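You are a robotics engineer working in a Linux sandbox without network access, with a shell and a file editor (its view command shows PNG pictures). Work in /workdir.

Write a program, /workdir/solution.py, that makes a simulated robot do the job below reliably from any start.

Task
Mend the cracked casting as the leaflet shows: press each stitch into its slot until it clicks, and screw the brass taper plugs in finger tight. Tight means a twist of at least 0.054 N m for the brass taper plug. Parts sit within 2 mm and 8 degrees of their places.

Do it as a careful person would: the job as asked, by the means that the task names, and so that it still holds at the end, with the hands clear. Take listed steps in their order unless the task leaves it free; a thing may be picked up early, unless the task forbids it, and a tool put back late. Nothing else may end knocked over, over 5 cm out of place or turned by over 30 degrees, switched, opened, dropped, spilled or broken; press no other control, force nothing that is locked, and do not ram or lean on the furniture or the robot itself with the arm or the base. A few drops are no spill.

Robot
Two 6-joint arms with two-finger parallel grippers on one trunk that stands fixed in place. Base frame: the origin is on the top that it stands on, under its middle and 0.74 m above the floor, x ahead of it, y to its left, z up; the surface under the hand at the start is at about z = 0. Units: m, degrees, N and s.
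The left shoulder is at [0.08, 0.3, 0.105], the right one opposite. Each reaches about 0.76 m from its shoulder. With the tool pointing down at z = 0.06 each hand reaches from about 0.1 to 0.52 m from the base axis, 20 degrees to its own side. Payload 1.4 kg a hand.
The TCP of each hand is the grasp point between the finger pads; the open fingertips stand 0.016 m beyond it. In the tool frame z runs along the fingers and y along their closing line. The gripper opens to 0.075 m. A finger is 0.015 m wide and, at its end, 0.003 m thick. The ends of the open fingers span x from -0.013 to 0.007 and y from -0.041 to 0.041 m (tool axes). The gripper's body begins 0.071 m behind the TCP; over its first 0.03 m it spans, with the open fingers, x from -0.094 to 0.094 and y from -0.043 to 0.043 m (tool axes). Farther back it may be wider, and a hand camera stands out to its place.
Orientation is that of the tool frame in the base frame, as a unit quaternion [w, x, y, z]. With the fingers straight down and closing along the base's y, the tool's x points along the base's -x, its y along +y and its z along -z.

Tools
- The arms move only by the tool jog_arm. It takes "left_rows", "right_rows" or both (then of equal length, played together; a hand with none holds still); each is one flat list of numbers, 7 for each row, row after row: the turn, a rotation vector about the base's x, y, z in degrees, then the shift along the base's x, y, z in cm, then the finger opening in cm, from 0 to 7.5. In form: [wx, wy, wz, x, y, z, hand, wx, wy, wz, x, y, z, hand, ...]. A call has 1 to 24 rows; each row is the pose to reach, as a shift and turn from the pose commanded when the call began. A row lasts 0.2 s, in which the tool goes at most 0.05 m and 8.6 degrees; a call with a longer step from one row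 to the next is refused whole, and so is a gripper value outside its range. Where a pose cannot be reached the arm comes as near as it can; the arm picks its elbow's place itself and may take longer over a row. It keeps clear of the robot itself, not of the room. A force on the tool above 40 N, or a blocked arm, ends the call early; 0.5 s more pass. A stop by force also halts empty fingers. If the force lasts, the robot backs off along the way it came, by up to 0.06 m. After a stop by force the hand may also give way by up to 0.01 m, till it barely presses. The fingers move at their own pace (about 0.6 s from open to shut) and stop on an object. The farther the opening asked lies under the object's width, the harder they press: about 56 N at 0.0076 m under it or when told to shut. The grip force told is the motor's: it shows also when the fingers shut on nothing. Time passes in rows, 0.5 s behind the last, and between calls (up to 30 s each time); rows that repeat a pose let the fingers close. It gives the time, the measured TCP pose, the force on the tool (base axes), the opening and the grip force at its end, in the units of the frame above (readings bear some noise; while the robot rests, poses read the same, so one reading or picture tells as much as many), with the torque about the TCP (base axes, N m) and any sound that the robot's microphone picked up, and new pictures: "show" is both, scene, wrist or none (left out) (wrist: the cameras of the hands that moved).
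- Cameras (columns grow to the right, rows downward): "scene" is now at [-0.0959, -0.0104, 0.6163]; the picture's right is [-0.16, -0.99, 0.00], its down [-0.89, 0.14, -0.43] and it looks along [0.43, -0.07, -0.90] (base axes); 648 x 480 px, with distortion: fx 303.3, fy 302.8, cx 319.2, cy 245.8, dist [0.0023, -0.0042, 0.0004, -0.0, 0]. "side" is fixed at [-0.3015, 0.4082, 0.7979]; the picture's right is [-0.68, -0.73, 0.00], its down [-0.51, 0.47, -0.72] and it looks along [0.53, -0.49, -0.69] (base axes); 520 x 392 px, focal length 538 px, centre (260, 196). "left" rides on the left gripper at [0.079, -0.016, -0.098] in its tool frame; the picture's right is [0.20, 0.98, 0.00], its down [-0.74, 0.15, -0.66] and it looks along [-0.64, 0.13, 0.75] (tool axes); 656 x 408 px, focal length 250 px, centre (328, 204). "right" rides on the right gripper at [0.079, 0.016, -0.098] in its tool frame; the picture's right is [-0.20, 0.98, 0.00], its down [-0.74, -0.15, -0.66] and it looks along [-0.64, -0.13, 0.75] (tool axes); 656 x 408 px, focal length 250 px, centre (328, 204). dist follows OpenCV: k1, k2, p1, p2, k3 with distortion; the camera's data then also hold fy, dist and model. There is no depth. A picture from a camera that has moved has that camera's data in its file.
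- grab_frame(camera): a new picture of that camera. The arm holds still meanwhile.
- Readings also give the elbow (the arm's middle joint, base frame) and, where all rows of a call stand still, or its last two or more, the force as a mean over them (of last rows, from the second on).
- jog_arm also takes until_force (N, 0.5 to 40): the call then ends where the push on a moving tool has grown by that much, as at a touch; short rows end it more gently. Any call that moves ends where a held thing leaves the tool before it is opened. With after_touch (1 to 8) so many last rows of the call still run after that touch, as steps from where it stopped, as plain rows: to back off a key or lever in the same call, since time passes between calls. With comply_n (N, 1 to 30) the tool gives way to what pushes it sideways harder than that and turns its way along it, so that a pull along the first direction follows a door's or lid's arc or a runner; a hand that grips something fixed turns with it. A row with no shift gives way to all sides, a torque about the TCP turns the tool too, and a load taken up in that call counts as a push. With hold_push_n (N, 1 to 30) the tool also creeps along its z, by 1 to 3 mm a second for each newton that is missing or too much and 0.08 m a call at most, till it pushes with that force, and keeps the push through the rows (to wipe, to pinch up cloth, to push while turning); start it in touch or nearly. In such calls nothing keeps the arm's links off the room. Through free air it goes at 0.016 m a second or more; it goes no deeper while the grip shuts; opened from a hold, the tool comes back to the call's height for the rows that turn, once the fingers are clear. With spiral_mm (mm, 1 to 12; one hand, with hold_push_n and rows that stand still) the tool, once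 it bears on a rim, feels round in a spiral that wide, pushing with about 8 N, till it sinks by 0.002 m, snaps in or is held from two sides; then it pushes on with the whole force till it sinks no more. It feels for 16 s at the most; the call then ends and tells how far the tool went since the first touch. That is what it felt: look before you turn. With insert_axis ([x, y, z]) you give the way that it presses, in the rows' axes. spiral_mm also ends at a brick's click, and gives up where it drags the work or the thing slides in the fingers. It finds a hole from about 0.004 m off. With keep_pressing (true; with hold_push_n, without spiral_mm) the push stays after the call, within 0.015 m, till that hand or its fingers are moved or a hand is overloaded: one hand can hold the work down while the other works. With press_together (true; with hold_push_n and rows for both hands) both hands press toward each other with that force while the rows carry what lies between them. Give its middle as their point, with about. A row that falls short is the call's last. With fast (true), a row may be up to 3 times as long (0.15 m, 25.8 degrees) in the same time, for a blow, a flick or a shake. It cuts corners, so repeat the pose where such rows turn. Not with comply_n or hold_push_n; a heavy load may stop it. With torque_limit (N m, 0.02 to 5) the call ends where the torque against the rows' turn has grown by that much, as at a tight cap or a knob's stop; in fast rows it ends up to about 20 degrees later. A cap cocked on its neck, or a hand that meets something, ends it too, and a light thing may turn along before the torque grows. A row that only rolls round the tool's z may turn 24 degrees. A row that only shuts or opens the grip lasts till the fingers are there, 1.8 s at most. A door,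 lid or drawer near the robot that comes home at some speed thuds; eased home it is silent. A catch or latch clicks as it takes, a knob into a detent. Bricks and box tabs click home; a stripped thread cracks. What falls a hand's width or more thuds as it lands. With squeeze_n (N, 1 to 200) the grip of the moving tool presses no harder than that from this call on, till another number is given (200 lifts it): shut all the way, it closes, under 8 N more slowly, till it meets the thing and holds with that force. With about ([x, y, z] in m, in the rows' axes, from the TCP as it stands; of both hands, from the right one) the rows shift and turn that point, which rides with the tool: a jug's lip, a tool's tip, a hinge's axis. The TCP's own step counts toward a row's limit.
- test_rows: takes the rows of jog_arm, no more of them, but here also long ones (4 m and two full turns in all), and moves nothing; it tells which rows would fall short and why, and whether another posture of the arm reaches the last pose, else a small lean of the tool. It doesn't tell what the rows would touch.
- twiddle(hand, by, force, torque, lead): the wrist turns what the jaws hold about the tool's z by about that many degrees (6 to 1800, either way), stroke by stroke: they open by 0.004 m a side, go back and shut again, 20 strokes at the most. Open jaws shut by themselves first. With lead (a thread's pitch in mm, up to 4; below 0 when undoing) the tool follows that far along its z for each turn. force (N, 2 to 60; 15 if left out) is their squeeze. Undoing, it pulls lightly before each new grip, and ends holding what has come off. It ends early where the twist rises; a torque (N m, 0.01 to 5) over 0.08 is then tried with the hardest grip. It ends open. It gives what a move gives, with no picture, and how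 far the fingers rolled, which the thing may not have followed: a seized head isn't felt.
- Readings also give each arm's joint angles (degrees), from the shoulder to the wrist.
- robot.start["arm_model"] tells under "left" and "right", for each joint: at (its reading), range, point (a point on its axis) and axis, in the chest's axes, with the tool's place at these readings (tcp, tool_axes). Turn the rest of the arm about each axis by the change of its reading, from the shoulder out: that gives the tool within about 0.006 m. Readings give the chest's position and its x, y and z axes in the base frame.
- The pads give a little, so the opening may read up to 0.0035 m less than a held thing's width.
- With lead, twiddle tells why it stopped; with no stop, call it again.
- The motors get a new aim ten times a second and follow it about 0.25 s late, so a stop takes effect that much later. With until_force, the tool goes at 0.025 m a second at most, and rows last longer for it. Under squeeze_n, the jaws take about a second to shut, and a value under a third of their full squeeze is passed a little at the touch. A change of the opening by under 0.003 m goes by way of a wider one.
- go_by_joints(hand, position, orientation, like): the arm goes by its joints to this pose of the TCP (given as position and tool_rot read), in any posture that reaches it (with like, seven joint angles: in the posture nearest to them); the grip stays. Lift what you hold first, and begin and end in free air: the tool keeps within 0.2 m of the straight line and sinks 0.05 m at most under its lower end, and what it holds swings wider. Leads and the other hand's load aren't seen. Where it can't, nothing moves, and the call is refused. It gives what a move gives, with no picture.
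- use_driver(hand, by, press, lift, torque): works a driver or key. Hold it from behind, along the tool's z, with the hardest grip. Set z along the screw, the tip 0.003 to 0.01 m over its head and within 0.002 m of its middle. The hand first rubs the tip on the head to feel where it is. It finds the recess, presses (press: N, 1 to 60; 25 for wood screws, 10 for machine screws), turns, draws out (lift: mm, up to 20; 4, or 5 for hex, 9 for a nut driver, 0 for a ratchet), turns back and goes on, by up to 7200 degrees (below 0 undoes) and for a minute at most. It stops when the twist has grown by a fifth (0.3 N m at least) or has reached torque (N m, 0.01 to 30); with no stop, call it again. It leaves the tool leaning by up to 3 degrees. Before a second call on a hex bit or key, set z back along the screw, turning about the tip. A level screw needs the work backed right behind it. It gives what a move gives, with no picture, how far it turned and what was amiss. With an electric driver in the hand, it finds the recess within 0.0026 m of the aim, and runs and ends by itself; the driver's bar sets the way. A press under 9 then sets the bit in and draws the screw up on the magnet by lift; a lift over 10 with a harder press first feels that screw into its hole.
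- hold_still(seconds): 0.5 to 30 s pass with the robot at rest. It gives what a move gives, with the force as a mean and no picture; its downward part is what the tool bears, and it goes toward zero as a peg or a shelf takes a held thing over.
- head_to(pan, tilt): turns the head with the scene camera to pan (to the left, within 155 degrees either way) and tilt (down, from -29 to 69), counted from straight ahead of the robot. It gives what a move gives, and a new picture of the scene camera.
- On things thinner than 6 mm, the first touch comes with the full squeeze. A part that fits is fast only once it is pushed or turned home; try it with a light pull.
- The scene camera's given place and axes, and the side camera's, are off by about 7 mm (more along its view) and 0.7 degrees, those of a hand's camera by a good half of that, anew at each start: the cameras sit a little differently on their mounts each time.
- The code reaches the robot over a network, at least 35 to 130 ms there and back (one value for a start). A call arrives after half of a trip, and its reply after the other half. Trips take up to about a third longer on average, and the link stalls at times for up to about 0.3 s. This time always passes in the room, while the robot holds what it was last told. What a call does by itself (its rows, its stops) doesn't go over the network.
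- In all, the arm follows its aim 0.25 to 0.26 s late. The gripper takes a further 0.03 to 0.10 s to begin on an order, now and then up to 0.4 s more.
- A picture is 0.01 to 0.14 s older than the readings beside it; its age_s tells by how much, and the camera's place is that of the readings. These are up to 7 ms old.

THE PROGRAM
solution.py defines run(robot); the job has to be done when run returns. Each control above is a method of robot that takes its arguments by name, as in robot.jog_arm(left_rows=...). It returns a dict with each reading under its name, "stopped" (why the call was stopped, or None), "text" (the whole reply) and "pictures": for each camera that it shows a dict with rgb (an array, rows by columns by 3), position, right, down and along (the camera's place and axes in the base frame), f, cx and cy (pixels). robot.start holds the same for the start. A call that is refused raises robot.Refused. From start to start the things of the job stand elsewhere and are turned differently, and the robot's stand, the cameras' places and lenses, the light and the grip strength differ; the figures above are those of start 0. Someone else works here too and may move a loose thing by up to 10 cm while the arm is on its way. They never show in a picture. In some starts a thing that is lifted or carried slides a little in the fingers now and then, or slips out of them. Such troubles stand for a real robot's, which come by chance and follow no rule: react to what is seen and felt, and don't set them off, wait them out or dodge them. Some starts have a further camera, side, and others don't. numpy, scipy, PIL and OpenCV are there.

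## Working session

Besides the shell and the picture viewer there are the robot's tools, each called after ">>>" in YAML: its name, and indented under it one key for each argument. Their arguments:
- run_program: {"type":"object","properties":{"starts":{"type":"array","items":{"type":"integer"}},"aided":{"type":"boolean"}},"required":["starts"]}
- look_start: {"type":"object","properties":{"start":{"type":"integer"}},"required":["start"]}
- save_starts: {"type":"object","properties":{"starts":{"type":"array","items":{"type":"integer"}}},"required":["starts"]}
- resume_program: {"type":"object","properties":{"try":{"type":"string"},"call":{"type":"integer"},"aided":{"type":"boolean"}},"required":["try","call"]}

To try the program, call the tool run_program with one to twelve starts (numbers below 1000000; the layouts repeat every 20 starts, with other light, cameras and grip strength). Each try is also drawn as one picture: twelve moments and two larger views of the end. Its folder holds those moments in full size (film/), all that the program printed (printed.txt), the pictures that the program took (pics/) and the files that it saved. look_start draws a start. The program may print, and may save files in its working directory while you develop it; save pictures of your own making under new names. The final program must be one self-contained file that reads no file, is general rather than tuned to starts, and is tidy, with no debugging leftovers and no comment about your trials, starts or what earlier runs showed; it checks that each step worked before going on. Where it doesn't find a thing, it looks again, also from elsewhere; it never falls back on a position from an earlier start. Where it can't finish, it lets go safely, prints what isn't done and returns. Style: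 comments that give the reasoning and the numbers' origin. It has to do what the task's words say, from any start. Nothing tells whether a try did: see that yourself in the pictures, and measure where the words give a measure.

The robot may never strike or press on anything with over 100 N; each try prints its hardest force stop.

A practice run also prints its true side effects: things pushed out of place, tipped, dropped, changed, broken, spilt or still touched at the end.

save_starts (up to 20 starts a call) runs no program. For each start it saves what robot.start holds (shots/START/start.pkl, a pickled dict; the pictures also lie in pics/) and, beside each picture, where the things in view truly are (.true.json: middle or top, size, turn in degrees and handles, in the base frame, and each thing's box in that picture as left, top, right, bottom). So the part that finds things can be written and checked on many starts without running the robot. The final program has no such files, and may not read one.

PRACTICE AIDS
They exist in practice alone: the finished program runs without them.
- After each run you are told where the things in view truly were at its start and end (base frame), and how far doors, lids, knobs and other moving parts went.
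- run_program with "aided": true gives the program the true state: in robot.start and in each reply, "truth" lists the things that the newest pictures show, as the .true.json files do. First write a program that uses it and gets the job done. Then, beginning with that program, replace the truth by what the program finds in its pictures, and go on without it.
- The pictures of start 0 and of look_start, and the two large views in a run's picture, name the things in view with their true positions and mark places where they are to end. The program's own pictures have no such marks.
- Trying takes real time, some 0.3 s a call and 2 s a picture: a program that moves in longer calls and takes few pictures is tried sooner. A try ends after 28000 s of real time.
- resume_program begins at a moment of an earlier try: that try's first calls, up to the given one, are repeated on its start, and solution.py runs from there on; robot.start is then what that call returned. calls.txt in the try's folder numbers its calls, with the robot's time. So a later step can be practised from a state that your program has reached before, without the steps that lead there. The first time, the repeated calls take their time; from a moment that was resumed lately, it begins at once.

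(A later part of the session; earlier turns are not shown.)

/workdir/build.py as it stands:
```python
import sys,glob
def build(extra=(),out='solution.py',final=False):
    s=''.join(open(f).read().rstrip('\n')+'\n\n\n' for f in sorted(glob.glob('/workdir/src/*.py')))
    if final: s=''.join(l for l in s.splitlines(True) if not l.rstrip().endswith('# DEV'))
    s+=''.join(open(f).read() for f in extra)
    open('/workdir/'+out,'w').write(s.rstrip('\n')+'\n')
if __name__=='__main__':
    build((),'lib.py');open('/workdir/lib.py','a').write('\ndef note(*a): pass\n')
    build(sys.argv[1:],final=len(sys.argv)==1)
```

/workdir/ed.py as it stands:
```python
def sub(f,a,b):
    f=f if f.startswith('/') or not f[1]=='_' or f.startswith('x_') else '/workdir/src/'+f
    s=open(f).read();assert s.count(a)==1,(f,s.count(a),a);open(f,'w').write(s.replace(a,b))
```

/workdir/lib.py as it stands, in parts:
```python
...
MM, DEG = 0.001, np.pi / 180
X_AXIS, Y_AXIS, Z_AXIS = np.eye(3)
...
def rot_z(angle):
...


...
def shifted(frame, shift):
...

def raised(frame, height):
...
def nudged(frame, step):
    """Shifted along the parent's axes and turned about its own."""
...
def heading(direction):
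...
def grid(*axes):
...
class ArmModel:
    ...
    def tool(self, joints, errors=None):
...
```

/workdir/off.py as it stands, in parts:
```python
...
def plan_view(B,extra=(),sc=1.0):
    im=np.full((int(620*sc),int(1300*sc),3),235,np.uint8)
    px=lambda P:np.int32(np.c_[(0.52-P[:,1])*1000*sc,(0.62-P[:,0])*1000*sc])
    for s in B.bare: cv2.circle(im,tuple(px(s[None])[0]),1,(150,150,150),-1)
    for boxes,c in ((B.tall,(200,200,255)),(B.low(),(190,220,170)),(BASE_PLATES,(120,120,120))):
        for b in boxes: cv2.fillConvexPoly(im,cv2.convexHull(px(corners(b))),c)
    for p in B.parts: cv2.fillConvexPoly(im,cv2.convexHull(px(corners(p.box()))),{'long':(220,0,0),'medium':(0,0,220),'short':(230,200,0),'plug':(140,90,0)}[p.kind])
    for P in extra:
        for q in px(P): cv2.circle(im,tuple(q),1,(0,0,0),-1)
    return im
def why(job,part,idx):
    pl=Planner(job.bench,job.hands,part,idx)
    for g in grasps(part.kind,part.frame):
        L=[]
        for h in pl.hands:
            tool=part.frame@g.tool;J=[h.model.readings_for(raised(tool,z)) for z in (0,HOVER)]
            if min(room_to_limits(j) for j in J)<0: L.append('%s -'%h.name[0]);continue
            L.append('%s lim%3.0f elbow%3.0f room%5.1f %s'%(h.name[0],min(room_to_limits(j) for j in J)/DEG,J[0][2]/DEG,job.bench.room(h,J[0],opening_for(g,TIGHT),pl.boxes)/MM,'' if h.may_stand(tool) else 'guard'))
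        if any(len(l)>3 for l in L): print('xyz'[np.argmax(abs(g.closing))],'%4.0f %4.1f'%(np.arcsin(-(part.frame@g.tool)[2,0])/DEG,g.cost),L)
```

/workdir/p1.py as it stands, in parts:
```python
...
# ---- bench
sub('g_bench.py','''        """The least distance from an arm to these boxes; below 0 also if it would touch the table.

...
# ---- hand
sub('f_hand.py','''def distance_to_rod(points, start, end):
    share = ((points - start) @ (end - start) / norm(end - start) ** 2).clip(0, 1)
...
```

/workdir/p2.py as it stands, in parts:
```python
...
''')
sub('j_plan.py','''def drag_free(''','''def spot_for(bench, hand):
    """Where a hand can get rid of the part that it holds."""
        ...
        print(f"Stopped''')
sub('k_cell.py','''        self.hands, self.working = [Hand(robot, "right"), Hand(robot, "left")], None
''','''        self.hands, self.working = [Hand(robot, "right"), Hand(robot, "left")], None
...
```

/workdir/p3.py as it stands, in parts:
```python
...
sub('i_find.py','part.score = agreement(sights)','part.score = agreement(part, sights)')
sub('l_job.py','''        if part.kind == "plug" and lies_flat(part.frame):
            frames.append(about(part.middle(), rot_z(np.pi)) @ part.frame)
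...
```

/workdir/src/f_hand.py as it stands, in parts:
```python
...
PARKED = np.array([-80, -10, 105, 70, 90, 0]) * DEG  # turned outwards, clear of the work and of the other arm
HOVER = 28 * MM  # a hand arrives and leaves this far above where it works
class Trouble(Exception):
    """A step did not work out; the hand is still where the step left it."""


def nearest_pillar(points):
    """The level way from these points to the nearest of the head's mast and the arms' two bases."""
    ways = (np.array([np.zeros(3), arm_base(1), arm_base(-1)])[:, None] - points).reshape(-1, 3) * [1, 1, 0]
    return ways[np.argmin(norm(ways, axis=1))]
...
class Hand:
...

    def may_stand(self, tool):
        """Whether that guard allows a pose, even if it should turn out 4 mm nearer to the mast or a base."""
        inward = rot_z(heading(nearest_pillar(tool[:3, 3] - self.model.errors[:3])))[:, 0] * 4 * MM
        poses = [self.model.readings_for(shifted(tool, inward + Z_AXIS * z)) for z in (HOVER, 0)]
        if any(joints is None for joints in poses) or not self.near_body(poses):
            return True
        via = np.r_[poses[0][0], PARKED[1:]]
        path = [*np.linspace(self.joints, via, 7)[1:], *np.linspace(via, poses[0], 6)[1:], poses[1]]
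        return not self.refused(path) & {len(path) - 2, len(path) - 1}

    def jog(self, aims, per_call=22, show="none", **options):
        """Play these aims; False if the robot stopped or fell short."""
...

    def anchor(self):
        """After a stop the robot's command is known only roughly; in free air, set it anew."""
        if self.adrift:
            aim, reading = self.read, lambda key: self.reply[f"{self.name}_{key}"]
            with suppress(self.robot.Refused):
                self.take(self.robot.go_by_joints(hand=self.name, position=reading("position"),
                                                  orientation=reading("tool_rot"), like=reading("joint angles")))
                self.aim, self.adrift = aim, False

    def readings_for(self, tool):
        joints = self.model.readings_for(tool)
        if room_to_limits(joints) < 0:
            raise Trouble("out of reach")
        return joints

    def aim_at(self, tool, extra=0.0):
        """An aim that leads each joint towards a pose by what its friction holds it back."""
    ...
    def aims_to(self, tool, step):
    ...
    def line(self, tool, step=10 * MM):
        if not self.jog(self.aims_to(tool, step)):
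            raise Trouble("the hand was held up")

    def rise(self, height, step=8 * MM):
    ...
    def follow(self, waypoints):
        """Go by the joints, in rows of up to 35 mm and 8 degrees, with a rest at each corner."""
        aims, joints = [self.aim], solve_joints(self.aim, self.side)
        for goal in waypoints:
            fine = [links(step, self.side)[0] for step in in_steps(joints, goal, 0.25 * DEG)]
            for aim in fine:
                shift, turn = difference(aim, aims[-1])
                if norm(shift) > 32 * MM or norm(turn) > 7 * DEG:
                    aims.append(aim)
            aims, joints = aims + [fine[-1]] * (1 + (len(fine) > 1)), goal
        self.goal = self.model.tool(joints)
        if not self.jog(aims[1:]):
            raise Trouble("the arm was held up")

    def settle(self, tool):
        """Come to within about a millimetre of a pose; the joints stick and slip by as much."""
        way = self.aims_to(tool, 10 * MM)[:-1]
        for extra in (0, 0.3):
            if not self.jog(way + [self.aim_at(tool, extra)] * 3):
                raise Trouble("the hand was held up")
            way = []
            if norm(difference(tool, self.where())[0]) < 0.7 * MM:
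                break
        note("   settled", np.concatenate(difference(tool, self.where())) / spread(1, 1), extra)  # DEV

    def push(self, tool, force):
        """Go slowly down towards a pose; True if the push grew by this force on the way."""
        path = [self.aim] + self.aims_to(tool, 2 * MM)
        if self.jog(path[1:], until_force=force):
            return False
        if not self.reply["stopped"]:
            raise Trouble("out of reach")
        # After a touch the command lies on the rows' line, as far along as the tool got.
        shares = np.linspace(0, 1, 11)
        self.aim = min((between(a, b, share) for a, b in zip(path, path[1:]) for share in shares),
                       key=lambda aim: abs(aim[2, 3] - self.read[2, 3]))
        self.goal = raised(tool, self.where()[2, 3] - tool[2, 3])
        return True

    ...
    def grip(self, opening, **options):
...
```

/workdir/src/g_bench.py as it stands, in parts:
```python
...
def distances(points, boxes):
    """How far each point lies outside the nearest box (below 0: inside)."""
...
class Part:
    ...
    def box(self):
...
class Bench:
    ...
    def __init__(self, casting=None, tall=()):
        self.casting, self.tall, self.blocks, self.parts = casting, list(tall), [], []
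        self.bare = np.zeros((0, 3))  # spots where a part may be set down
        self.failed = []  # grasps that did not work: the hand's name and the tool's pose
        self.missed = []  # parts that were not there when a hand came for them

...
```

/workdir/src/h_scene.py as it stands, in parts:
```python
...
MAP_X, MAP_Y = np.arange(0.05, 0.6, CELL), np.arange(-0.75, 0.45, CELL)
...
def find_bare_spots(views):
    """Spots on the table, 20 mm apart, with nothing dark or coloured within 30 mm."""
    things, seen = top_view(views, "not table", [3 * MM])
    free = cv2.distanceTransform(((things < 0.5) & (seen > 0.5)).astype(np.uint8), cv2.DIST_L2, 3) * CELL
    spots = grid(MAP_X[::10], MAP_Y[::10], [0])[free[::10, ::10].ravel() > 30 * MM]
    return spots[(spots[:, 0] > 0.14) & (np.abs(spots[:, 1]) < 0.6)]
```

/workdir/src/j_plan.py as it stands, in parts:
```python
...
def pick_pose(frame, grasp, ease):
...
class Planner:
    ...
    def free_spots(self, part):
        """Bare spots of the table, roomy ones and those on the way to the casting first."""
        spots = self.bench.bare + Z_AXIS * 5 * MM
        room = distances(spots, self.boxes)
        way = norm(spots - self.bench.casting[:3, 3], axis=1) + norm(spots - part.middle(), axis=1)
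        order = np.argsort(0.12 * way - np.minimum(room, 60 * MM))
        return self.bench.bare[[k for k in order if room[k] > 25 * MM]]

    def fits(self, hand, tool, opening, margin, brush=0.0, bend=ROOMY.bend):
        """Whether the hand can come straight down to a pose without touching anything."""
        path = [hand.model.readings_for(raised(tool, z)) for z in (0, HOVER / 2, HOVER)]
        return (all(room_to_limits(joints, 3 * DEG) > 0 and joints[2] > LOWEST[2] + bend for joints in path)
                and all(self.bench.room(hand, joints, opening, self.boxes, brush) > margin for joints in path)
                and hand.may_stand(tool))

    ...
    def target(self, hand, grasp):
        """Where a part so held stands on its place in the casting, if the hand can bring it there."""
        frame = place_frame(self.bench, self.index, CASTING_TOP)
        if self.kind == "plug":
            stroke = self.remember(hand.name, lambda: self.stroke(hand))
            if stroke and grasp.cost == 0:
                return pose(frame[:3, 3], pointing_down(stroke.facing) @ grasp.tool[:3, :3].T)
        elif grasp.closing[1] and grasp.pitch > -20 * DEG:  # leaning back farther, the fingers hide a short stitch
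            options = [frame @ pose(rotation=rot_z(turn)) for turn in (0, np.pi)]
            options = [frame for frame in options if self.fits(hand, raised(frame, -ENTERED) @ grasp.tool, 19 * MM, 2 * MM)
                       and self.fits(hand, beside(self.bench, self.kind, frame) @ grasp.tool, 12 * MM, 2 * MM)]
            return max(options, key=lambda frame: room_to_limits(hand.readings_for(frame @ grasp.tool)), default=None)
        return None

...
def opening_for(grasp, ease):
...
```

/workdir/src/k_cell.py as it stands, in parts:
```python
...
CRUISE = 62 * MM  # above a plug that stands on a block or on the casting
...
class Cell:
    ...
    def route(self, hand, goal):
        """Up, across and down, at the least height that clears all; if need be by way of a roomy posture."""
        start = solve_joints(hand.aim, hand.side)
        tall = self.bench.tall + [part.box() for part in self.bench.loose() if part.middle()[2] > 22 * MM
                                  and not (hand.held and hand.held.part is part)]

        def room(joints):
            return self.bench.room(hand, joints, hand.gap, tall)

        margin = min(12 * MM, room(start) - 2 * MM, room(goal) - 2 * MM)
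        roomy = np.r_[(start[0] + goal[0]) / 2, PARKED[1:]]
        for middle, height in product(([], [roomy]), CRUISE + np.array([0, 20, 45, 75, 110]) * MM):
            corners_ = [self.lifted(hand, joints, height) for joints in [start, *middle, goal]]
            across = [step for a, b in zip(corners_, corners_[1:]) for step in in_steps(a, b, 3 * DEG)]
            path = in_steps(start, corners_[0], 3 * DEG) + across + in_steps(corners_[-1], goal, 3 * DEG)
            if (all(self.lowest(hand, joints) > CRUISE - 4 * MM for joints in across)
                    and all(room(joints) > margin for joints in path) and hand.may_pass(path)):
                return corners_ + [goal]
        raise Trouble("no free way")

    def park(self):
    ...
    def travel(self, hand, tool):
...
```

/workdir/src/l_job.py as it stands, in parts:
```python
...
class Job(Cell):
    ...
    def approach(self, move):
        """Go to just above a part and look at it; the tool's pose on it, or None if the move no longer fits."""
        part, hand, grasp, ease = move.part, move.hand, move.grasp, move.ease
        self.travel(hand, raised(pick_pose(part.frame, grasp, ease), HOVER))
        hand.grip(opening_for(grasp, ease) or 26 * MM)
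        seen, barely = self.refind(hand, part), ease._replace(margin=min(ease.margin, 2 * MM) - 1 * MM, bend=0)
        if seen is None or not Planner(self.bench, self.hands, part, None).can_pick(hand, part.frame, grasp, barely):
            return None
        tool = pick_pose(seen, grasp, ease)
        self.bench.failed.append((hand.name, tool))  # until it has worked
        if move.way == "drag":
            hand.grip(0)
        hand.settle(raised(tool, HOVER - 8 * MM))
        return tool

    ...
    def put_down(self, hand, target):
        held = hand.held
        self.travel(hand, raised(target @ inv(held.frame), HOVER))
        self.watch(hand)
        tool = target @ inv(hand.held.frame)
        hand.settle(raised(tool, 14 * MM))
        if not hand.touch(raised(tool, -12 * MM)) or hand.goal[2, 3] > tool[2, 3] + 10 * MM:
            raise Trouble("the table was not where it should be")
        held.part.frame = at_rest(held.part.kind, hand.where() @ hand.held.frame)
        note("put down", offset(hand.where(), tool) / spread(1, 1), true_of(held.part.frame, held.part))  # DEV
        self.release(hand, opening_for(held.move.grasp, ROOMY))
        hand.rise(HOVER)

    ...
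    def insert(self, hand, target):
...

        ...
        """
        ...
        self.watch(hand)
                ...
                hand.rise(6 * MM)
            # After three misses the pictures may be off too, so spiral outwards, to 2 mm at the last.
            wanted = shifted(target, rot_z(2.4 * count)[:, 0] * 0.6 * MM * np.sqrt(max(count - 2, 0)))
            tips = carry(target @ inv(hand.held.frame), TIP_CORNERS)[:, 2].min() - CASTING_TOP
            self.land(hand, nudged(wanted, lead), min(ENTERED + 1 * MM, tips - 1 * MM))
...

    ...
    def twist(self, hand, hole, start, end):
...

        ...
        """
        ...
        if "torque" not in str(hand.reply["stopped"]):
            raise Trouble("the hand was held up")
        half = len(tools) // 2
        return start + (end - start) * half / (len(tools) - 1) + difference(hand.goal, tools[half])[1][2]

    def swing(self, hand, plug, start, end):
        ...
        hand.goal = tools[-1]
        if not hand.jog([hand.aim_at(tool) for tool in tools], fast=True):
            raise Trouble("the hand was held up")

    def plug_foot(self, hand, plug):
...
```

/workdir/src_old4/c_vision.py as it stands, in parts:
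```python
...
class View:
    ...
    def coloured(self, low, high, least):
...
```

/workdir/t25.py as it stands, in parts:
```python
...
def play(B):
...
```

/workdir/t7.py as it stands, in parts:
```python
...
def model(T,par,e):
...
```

```bash
cd /workdir; grep -ohE "asked \([^)]*\)|N \([^)]*\)" runs/0{2[6-9],3*}_*/notes.txt | sort | uniq -c; grep -E "on the robot's body" runs/0{2[6-9],3*}_*/notes.txt | cut -c1-150; grep -B12 -A6 "held up" runs/035_start40/notes.txt | grep -v "casting\|settled" | sed -E 's/np.float64\(([0-9.]+)\)/\1/g; s/ +/ /g' | cut -c1-220; grep -h "reply" runs/035_*/notes.txt | sed -E 's/^ *[0-9]+ +reply //; s/row [0-9]+/row N/; s/[0-9.]+/N/g' | sort | uniq -c | sort -rn | cut -c1-220
```

```text
      1 asked (hand on the robot's body)
runs/035_start52/notes.txt: 1327    reply stopped in row 14 (left hand): the force on the tool changed by as much as was asked (hand on the robot's bo
 275 reply stopped in row 7 (right hand): the force on the tool changed by as much as was asked; the commanded pose now lies on the row's line, as far along as the tool got snap
 275 pressed 14 [ 0.1 0.4 0.8 -0.4 -0.5 -0. ]
 278 RSS 205 19:49:03 16.2
 278 DUMP fill1.pkl call 162
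 278 MOVE 1 medium right insert 8.0 [139.3 32.7 25.3 0. 0. 142.9] [ 245.3 -135. 49.3 -0. -0. -1. ]
 287 refind medium ['0.98', '0.61', '0.72'] [-1. 0.2 0.8 0. -0.3 0.1] | me [133.8 36.3 9.3] true [127. 45. 9.] y54 t0
 295 gripped 8.8 | me [133.8 36.3 8.5] true [127. 45. 9.] y54 t1
 298 reply stopped in row 1 (right hand): the held thing left the tool; the commanded pose is now the measured one None
 298 TROUBLE the arm was held up
 321 survey 4 [('medium', 0.73, array([134.2, 39.8, 8.5]))]
 321 MOVE 1 medium right insert 8.0 [139.5 37.5 25.3 -0. -0. 156.5] [ 245.3 -135. 49.3 -0. -0. -1. ]
    433 stopped in row N (right hand): the force on the tool changed by as much as was asked; the commanded pose now lies on the row's line, as far along as the tool got None
     90 stopped in row N (right hand): the torque grew by the amount asked; the commanded pose is now the measured one None
     46 stopped in row N (right hand): the force on the tool changed by as much as was asked; the commanded pose now lies on the row's line, as far along as the tool got snap
     42 stopped in row N (left hand): the force on the tool changed by as much as was asked; the commanded pose now lies on the row's line, as far along as the tool got None
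      1 stopped in row N (right hand): the held thing left the tool; the commanded pose is now the measured one None
      1 stopped in row N (left hand): the force on the tool changed by as much as was asked; the commanded pose now lies on the row's line, as far along as the tool got snap
      1 stopped in row N (left hand): the force on the tool changed by as much as was asked (hand on the robot's body); the commanded pose now lies on the row's line, as far along as the tool got None
```

```bash
cd /workdir; cp -r src src_old5; cat > p4.py <<'EOF'
from ed import sub
# 1: route margin
sub('k_cell.py','''        margin = min(12 * MM, room(start) - 2 * MM, room(goal) - 2 * MM)
        roomy = np.r_[(start[0] + goal[0]) / 2, PARKED[1:]]
        for middle, height in product(([], [roomy]), CRUISE + np.array([0, 20, 45, 75, 110]) * MM):
''','''        usual = min(12 * MM, room(start) - 2 * MM, room(goal) - 2 * MM)
        roomy, heights = np.r_[(start[0] + goal[0]) / 2, PARKED[1:]], CRUISE + np.array([0, 20, 45, 75, 110]) * MM
        for margin, middle, height in product((usual, min(usual, usual / 2)), ([], [roomy]), heights):
''')
sub('k_cell.py','''        raise Trouble("no free way")
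''','''        raise NoWay("there is no free way")
''')
sub('f_hand.py','''    """A step did not work out; the hand is still where the step left it."""
''','''    """A step did not work out; the hand is still where the step left it."""


class NoWay(Trouble):
    """The hand can't get to a pose, and has not set out."""
''')
sub('f_hand.py','''            raise Trouble("out of reach")
        return joints
''','''            raise NoWay("the place is out of reach")
        return joints
''')
# 2
sub('l_job.py','''        self.travel(hand, raised(pick_pose(part.frame, grasp, ease), HOVER))
        hand.grip(opening_for(grasp, ease) or 26 * MM)
''','''        try:
            self.travel(hand, raised(pick_pose(part.frame, grasp, ease), HOVER))
        except NoWay:
            self.bench.failed.append((hand.name, pick_pose(part.frame, grasp, ease)))
            return None
        hand.grip(opening_for(grasp, ease) or 26 * MM)
''')
# 3
sub('j_plan.py','''        elif grasp.closing[1] and grasp.pitch > -20 * DEG:  # leaning back farther, the fingers hide a short stitch
''','''        elif grasp.closing[1] and -20 * DEG < grasp.pitch < 35 * DEG:  # else its discs are hidden, or seen too flat
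''')
# 4
sub('l_job.py','''            # After three misses the pictures may be off too, so spiral outwards, to 2 mm at the last.
            wanted = shifted(target, rot_z(2.4 * count)[:, 0] * 0.6 * MM * np.sqrt(max(count - 2, 0)))
''','''            # After three misses the pictures may be off too: so spiral outwards, to 2 mm at the last,
            # and turn the part a little one way, the other way or not at all.
            late = max(count - 2, 0)
            wanted = nudged(target, np.r_[rot_z(2.4 * late)[:, 0] * 0.6 * MM * np.sqrt(late), 0, 0, sin(2.1 * late) * DEG] * level)
''')
# 5
sub('h_scene.py','''    """Spots on the table, 20 mm apart, with nothing dark or coloured within 30 mm."""
''','''    """Spots on the table, 20 mm apart: x, y, and how far it is to anything dark or coloured."""
''')
sub('h_scene.py','''    spots = grid(MAP_X[::10], MAP_Y[::10], [0])[free[::10, ::10].ravel() > 30 * MM]
    return spots[(spots[:, 0] > 0.14) & (np.abs(spots[:, 1]) < 0.6)]
''','''    spots = np.c_[grid(MAP_X[::10], MAP_Y[::10]), free[::10, ::10].ravel()]
    return spots[(spots[:, 0] > 0.14) & (np.abs(spots[:, 1]) < 0.6) & (spots[:, 2] > 30 * MM)]
''')
sub('j_plan.py','''        spots = self.bench.bare + Z_AXIS * 5 * MM
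        room = distances(spots, self.boxes)
''','''        spots = self.bench.bare * [1, 1, 0]
        room = np.minimum(distances(spots + Z_AXIS * 5 * MM, self.boxes), self.bench.bare[:, 2])
''')
sub('j_plan.py','''        return self.bench.bare[[k for k in order if room[k] > 25 * MM]]
''','''        return spots[order][room[order] > part.box().half.max() + 10 * MM]
''')
sub('g_bench.py','''  # spots where a part may be set down''','''  # where a part may be set down: x, y and the free radius''')
# 6
sub('l_job.py','''raised(tool, -12 * MM)) or hand.goal[2, 3] > tool[2, 3] + 10 * MM''','''raised(tool, -20 * MM)) or hand.goal[2, 3] > tool[2, 3] + 10 * MM''')
# keep farther from the robot's own body where there is a choice
sub('f_hand.py','''    def may_stand(self, tool):
        """Whether that guard allows a pose, even if it should turn out 4 mm nearer to the mast or a base."""
        inward = rot_z(heading(nearest_pillar(tool[:3, 3] - self.model.errors[:3])))[:, 0] * 4 * MM
''','''    def may_stand(self, tool, spare):
        """Whether that guard allows a pose, even if it should turn out so much nearer to the mast or a base."""
        inward = rot_z(heading(nearest_pillar(tool[:3, 3] - self.model.errors[:3])))[:, 0] * spare
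''')
sub('j_plan.py','and hand.may_stand(tool))','and hand.may_stand(tool, 4 * MM + 2 * margin))')
sub('k_cell.py','and hand.may_stand(tool)','and hand.may_stand(tool, 10 * MM)')
# one place that tells why a move ended early
sub('f_hand.py','''    def anchor(self):''','''    def play(self, aims, **options):
        if not self.jog(aims, **options):
            raise self.held_up()

    def held_up(self):
        return Trouble(f"the {self.name} hand " + (self.reply["stopped"] or "fell short").split(";")[0])

    def anchor(self):''')
sub('f_hand.py','''        if not self.jog(self.aims_to(tool, step)):
            raise Trouble("the hand was held up")
''','''        self.play(self.aims_to(tool, step))
''')
sub('f_hand.py','''        if not self.jog(aims[1:]):
            raise Trouble("the arm was held up")
''','''        self.play(aims[1:])
''')
sub('f_hand.py','''            if not self.jog(way + [self.aim_at(tool, extra)] * 3):
                raise Trouble("the hand was held up")
''','''            self.play(way + [self.aim_at(tool, extra)] * 3)
''')
sub('f_hand.py','''        if not self.reply["stopped"]:
            raise Trouble("out of reach")
''','''        if "force" not in str(self.reply["stopped"]):
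            raise self.held_up()
''')
sub('l_job.py','''            raise Trouble("the hand was held up")
        half''','''            raise hand.held_up()
        half''')
sub('l_job.py','''        if not hand.jog([hand.aim_at(tool) for tool in tools], fast=True):
            raise Trouble("the hand was held up")
''','''        hand.play([hand.aim_at(tool) for tool in tools], fast=True)
''')
EOF
python3 p4.py; grep -n "held up" src/*; sed -i "s/h.may_stand(tool)/h.may_stand(tool,0.004)/" off.py; python3 build.py x_dev.py; cat t25.py; grep -ohE "stopped in row [0-9]+ \([a-z]+ hand\): [^;]*" runs/*/notes.txt | sed -E 's/row [0-9]+ \([a-z]+/row N (X/; s/[0-9.]+/N/g' | sort | uniq -c
```

```text
from off import *
import time,sys,os
np.set_printoptions(precision=0,suppress=True,linewidth=170)
class R:
    start=pickle.load(open('shots/0/start.pkl','rb'))
def bench_of(run):
    f=f'v/bench_{run}.pkl'
    if os.path.exists(f) and not os.environ.get('FRESH'): return pickle.load(open(f,'rb'))
    if run<'02':
        from t20 import views_of
        S_,V,B0,T=views_of(run)
    else:
        from t36 import survey_views
        job=undump(f'runs/{run}/fill0.pkl',None);V=survey_views(run,job);B0=job.bench
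    B=Bench(B0.casting,[Box(*b) for b in B0.tall]);B.blocks=find_blocks(V);B.bare=find_bare_spots(V);B.parts=find_parts(B,V)
    pickle.dump(B,open(f,'wb'));return B
def tell(m,frame):
    T=frame@m.grasp.tool;T2=m.target@m.grasp.tool;p=lambda T:np.arcsin(-T[2,0])/DEG
    return '%s%s%d%s'%(m.hand.name[0],'-' if m.way=='drag' else 'xyz'[np.argmax(abs(m.grasp.closing))],p(T),{ROOMY:'',TIGHT:'t',SNUG:'S',WEDGED:'W',SHUT:'DRAG'}[m.ease])+('' if m.way!='drag' else str(vec(T)))+('' if m.way=='insert' else '>%d@%d,%d'%(p(T2),*m.target[:2,3]/MM))
def play(B):
    job=Job(R);job.bench=B
    for idx,(kind,_) in enumerate(PLACES):
        L=[];t=time.time()
        for n in range(5):
            m=job.choose(idx)
            if m is None: L.append('NONE%s'%([p.middle()/MM for p in B.loose(kind)]));break
            part=m.part;L.append(('*' if part.kind!=kind else '')+tell(m,part.frame))
            if m.way=='insert':
                part.place=idx;part.frame=place_frame(B,idx,0.016 if kind!='plug' else 0.0135);break
            part.frame=at_rest(part.kind,m.target)
        print(kind[0]+':'+' '.join(L)+('(%.0fs)'%(time.time()-t) if time.time()-t>3 else ''),end=' | ')
    print()
RUNS=['018_start10']+['019_start%d'%i for i in (20,22,23,24,34)]+['025_start%d'%i for i in (0,5,6,7,9,11,15)]
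if __name__=='__main__':
  for r in sys.argv[1:] or RUNS:
    B=bench_of(r);print(r,len(B.parts),end=' ');play(B)
   1133 stopped in row N (X hand): the force on the tool changed by as much as was asked
      1 stopped in row N (X hand): the force on the tool changed by as much as was asked (hand on the robot's body)
     12 stopped in row N (X hand): the force on the tool passed its limit at N N (the readings are from after the stop)
      2 stopped in row N (X hand): the held thing left the tool
    184 stopped in row N (X hand): the torque grew by the amount asked
```

```bash
cd /workdir; cat > p4.py <<'EOF'
from ed import sub
sub('f_hand.py','''        return Trouble(f"the {self.name} hand " + (self.reply["stopped"] or "fell short").split(";")[0])
''','''        why = re.sub(r"^.*?: |;.*", "", self.reply["stopped"] or "it fell short")
        return Trouble(f"the {self.name} hand did not arrive ({why})")
''')
sub('f_hand.py','''        if "force" not in str(self.reply["stopped"]):
''','''        if not self.reply["stopped"] or "left the tool" in self.reply["stopped"]:
''')
EOF
python3 p4.py; python3 build.py x_dev.py; sed -i 's/for s in B.bare: cv2.circle(im,tuple(px(s\[None\])\[0\]),1,(150,150,150),-1)/for s in B.bare: cv2.circle(im,tuple(px(s[None])[0]),1,(150,150,150),-1)/' off.py; cat t54.py; ls v/bench_*
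```

```text
# offline survey against truth, with stance
from t36 import *
from t51 import views_between
import time,sys
from multiprocessing import Pool
np.set_printoptions(precision=0,suppress=True,linewidth=170)
KIND={v:k for k,v in NAME.items()}
def judge(parts,P):
    T={}
    for d in P:
        for t in d['truth'] or []:
            if t['name'] in KIND: T[tuple(np.round(np.array(t['centre'])/MM/3))]=t
    T=list(T.values());out=[];pairs=[(p,min([t for t in T if KIND[t['name']]==p.kind],key=lambda t:norm(t['centre']-p.middle()),default=None)) for p in parts]
    off=np.median([t['centre']-p.middle() for p,t in pairs if t],0) if len(pairs)>3 else 0
    for p,t in pairs:
        e=norm(t['centre']-p.middle()-off)/MM if t else 999;tilt=np.arccos(p.frame[2,2].clip(-1,1))/DEG
        bad=e>(6 if len(pairs)>3 else 12) or abs(tilt-t['tilt'])>20
        out.append('%s%.2f'%(p.kind[0],p.score)+('/%d'%tilt if tilt>20 else '')+('<<BAD %.0f t%s %s>>'%(e,t and t['tilt'],p.middle()/MM) if bad else ''))
    return ' '.join(out)
def one(run):
    if ':' in run:
        run,fill,kind,t0,t1=run.split(':');job=undump(f'runs/{run}/{fill}.pkl',None);B=job.bench;V=views_between(run,job,float(t0),float(t1))
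        B.parts=[p for p in B.parts if p.kind!=kind or p.place is not None];found=find_parts(B,V)
    else:
        job=first_job(run);V=survey_views(run,job);B0=job.bench
        B=Bench(B0.casting,B0.tall);B.blocks=find_blocks(V);B.bare=find_bare_spots(V);B.parts=found=find_parts(B,V)
        pickle.dump(B,open(f'v/bench_{run}.pkl','wb'))
    return '%s %dv %d: '%(run,len(V),len(found))+judge(found,[d for d in views(run) if V[0].t<=d['t']<=V[-1].t])
if __name__=='__main__':
    runs=sys.argv[1:] or sorted(r[5:] for r in glob.glob('runs/02[56]_*')+glob.glob('runs/035_*') if glob.glob(r+'/fill*.pkl'))+['035_start50:fill2:medium:%d:%d'%t for t in((430,480),(430,566),(650,790),(940,1072))]
    with Pool(2) as P:
        for s in P.imap(one,runs): print(s,flush=True)
v/bench_018_start10.pkl
v/bench_019_start20.pkl
v/bench_019_start22.pkl
v/bench_019_start23.pkl
v/bench_019_start24.pkl
v/bench_019_start34.pkl
v/bench_025_start0.pkl
v/bench_025_start11.pkl
v/bench_025_start15.pkl
v/bench_025_start5.pkl
v/bench_025_start6.pkl
v/bench_025_start7.pkl
v/bench_025_start9.pkl
v/bench_026_start20.pkl
v/bench_026_start21.pkl
v/bench_026_start22.pkl
v/bench_026_start23.pkl
v/bench_026_start24.pkl
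v/bench_026_start30.pkl
v/bench_026_start31.pkl
v/bench_026_start32.pkl
v/bench_026_start34.pkl
v/bench_026_start37.pkl
v/bench_026_start38.pkl
v/bench_026_start39.pkl
v/bench_035_start40.pkl
v/bench_035_start42.pkl
v/bench_035_start43.pkl
v/bench_035_start44.pkl
v/bench_035_start50.pkl
v/bench_035_start51.pkl
v/bench_035_start52.pkl
v/bench_035_start54.pkl
v/bench_035_start58.pkl
v/bench_035_start59.pkl
```

```bash
cd /workdir; rm v/bench_01*; time python3 t54.py 2>&1 | cut -c1-200 | grep -c . ; R=$(ls v/bench_* | sed 's/v.bench_//; s/.pkl//' | grep -E "025|035|026_start(21|37)"); time (echo $R | tr ' ' '\n' | xargs -P2 -n1 python3 t25.py | cut -c1-330)
```

```text
33
025_start11 10 l:ry15 | m:ry0 | m:ly14t>14@230,230 ry29 | s:ry0 | s:ry30 | p:rx0 | p:ry0 | p:rx0 | p:rx0 | p:ry15>14@210,-89 ry0 | 
025_start15 10 l:ry30 | m:ry0 | m:ry0 | s:ry15 | s:ry-14 | p:ry0 | p:rx0 | p:rx0 | p:rx0t | p:ry-14>-14@150,-149 ry0 | 
025_start5 10 l:ry30 | m:ry15 | m:ry0t | s:ry30 | s:ry30 | p:ry0 | p:rx0 | p:ry0 | p:ry0 | p:ry0 | 
025_start6 10 l:ly0>0@230,-9 ry0 | m:ry0 | m:ry30 | s:ry0 | s:ry0t | p:ry0 | p:ry0 | p:ry0 | p:ry0 | p:ry0 | 
025_start7 10 l:ly0>0@410,110 ry29 | m:ry0 | m:ry0 | s:ry0 | s:ry14 | p:ry0 | p:ry0 | p:ry0 | p:ry0 | p:ry0t | 
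025_start9 10 l:ry0 | m:ry0 | m:ry0 | s:ry0 | s:ry0 | p:rx0 | p:ry0 | p:ry0 | p:ry0 | p:ry0 | 
026_start21 10 l:ry0 | m:ry0 | m:ry0 | s:ry0 | s:ry0 | p:ry0 | p:ry0 | p:ry0 | p:rx0 | p:rx-45>-45@190,-409 ry0 | 
025_start0 10 l:ry0 | m:ry0 | m:ry0W | s:ly0>0@350,50 ry14 | s:ly-15>-14@350,50 ry14 | p:ry0 | p:ry0 | p:ry0 | p:rx-30>-29@350,-209 rx0 | p:r--14DRAG[ 157. -260.   30.    0.   23.   87.]>-14@130,-148 rz0>0@321,-25 lx-35>55@350,50 ry0(11s) | 
026_start37 10 l:ry-15t | m:ry0 | m:ry0t | s:ry0 | s:ry0 | p:ry0 | p:ry0 | p:ry0t | p:ry0t | p:ry-30>-29@350,-389 ry0 | 
035_start42 10 l:ry0 | m:ry15 | m:ly0>0@410,110 ry29 | s:ry15 | s:ly0>0@430,150 ry29 | p:ry0 | p:ry0 | p:ry0 | p:ry0t | p:rx-35>55@370,-329 ry0 | 
035_start43 10 l:ly0 | m:ry0 | m:ry15 | s:ry0t | s:ly0>0@350,110 ry14 | p:rx0 | p:rx0 | p:ry0 | p:ry0 | p:rx-30t>-29@150,-449 ry0 | 
035_start44 10 l:ry0 | m:ry14 | m:ry0 | s:ry0 | s:ly0>0@370,50 ry14 | p:ry-4 | p:ry0 | p:ry0 | p:ry0 | p:ry0 | 
035_start50 10 l:ry0 | m:ry15 | m:lz0>0@410,101 lx-29>50@410,111 ry29 | s:ry-14 | s:ry-14 | p:ry0 | p:ry0t | p:rx-30>-29@350,-209 rx0 | p:rx0>0@168,-509 rx-35>55@150,-509 ry0 | p:rx29>29@350,-187 lx48>-42@330,10 ry0 | 
035_start51 10 l:ry14 | m:ry0 | m:ly15t>14@250,230 ry29 | s:ry0 | s:ry29 | p:ry0 | p:ry0 | p:rx0 | p:ry0 | p:ry14>14@210,-89 ry0 | 
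035_start52 10 l:ry15 | m:ry0 | m:ry0 | s:ry14 | s:ly14>14@210,110 ry0 | p:ry0 | p:ry0 | p:ry0 | p:ry0t | p:lx47>-42@170,-49 ry0 | 
035_start40 10 l:ry0 | m:ry0 | m:ry0W(3s) | s:ly0>0@150,150 ry0 | s:ly0>0@350,30 ry0 | p:ry0 | p:ry0 | p:ry0 | p:rx-34>-35@370,-189 rx0 | p:r--15DRAG[ 165. -271.   30.    0.   23.   87.]>-15@129,-190 rx-29t>-29@165,-558 rx-35>55@150,-549 ry0(10s) | 
035_start54 10 l:*ry3>0@210,-209 ry0 | m:ry0 | m:ly0>0@190,-29 ry0 | s:ry0 | s:ry14 | p:ry0 | p:rx0 | p:ry0 | p:ry0t | p:rx47t>-42@190,-429 ry0 | 
035_start58 10 l:ly0>0@410,150 ry29 | m:ry0 | m:ry15 | s:ry30 | s:ly39t>-39@168,110 ry0 | p:rx0 | p:ry0 | p:ry0 | p:ry0 | p:ry0 | 
035_start59 10 l:ry0 | m:ry0 | m:ry0 | s:ry0 | s:ry0 | p:ry0 | p:ry0 | p:ry0 | p:ry0 | p:ry0 | 
real	1m44.531s
user	2m55.369s
sys	0m1.123s

real	0m34.075s
user	1m6.294s
sys	0m0.748s
```

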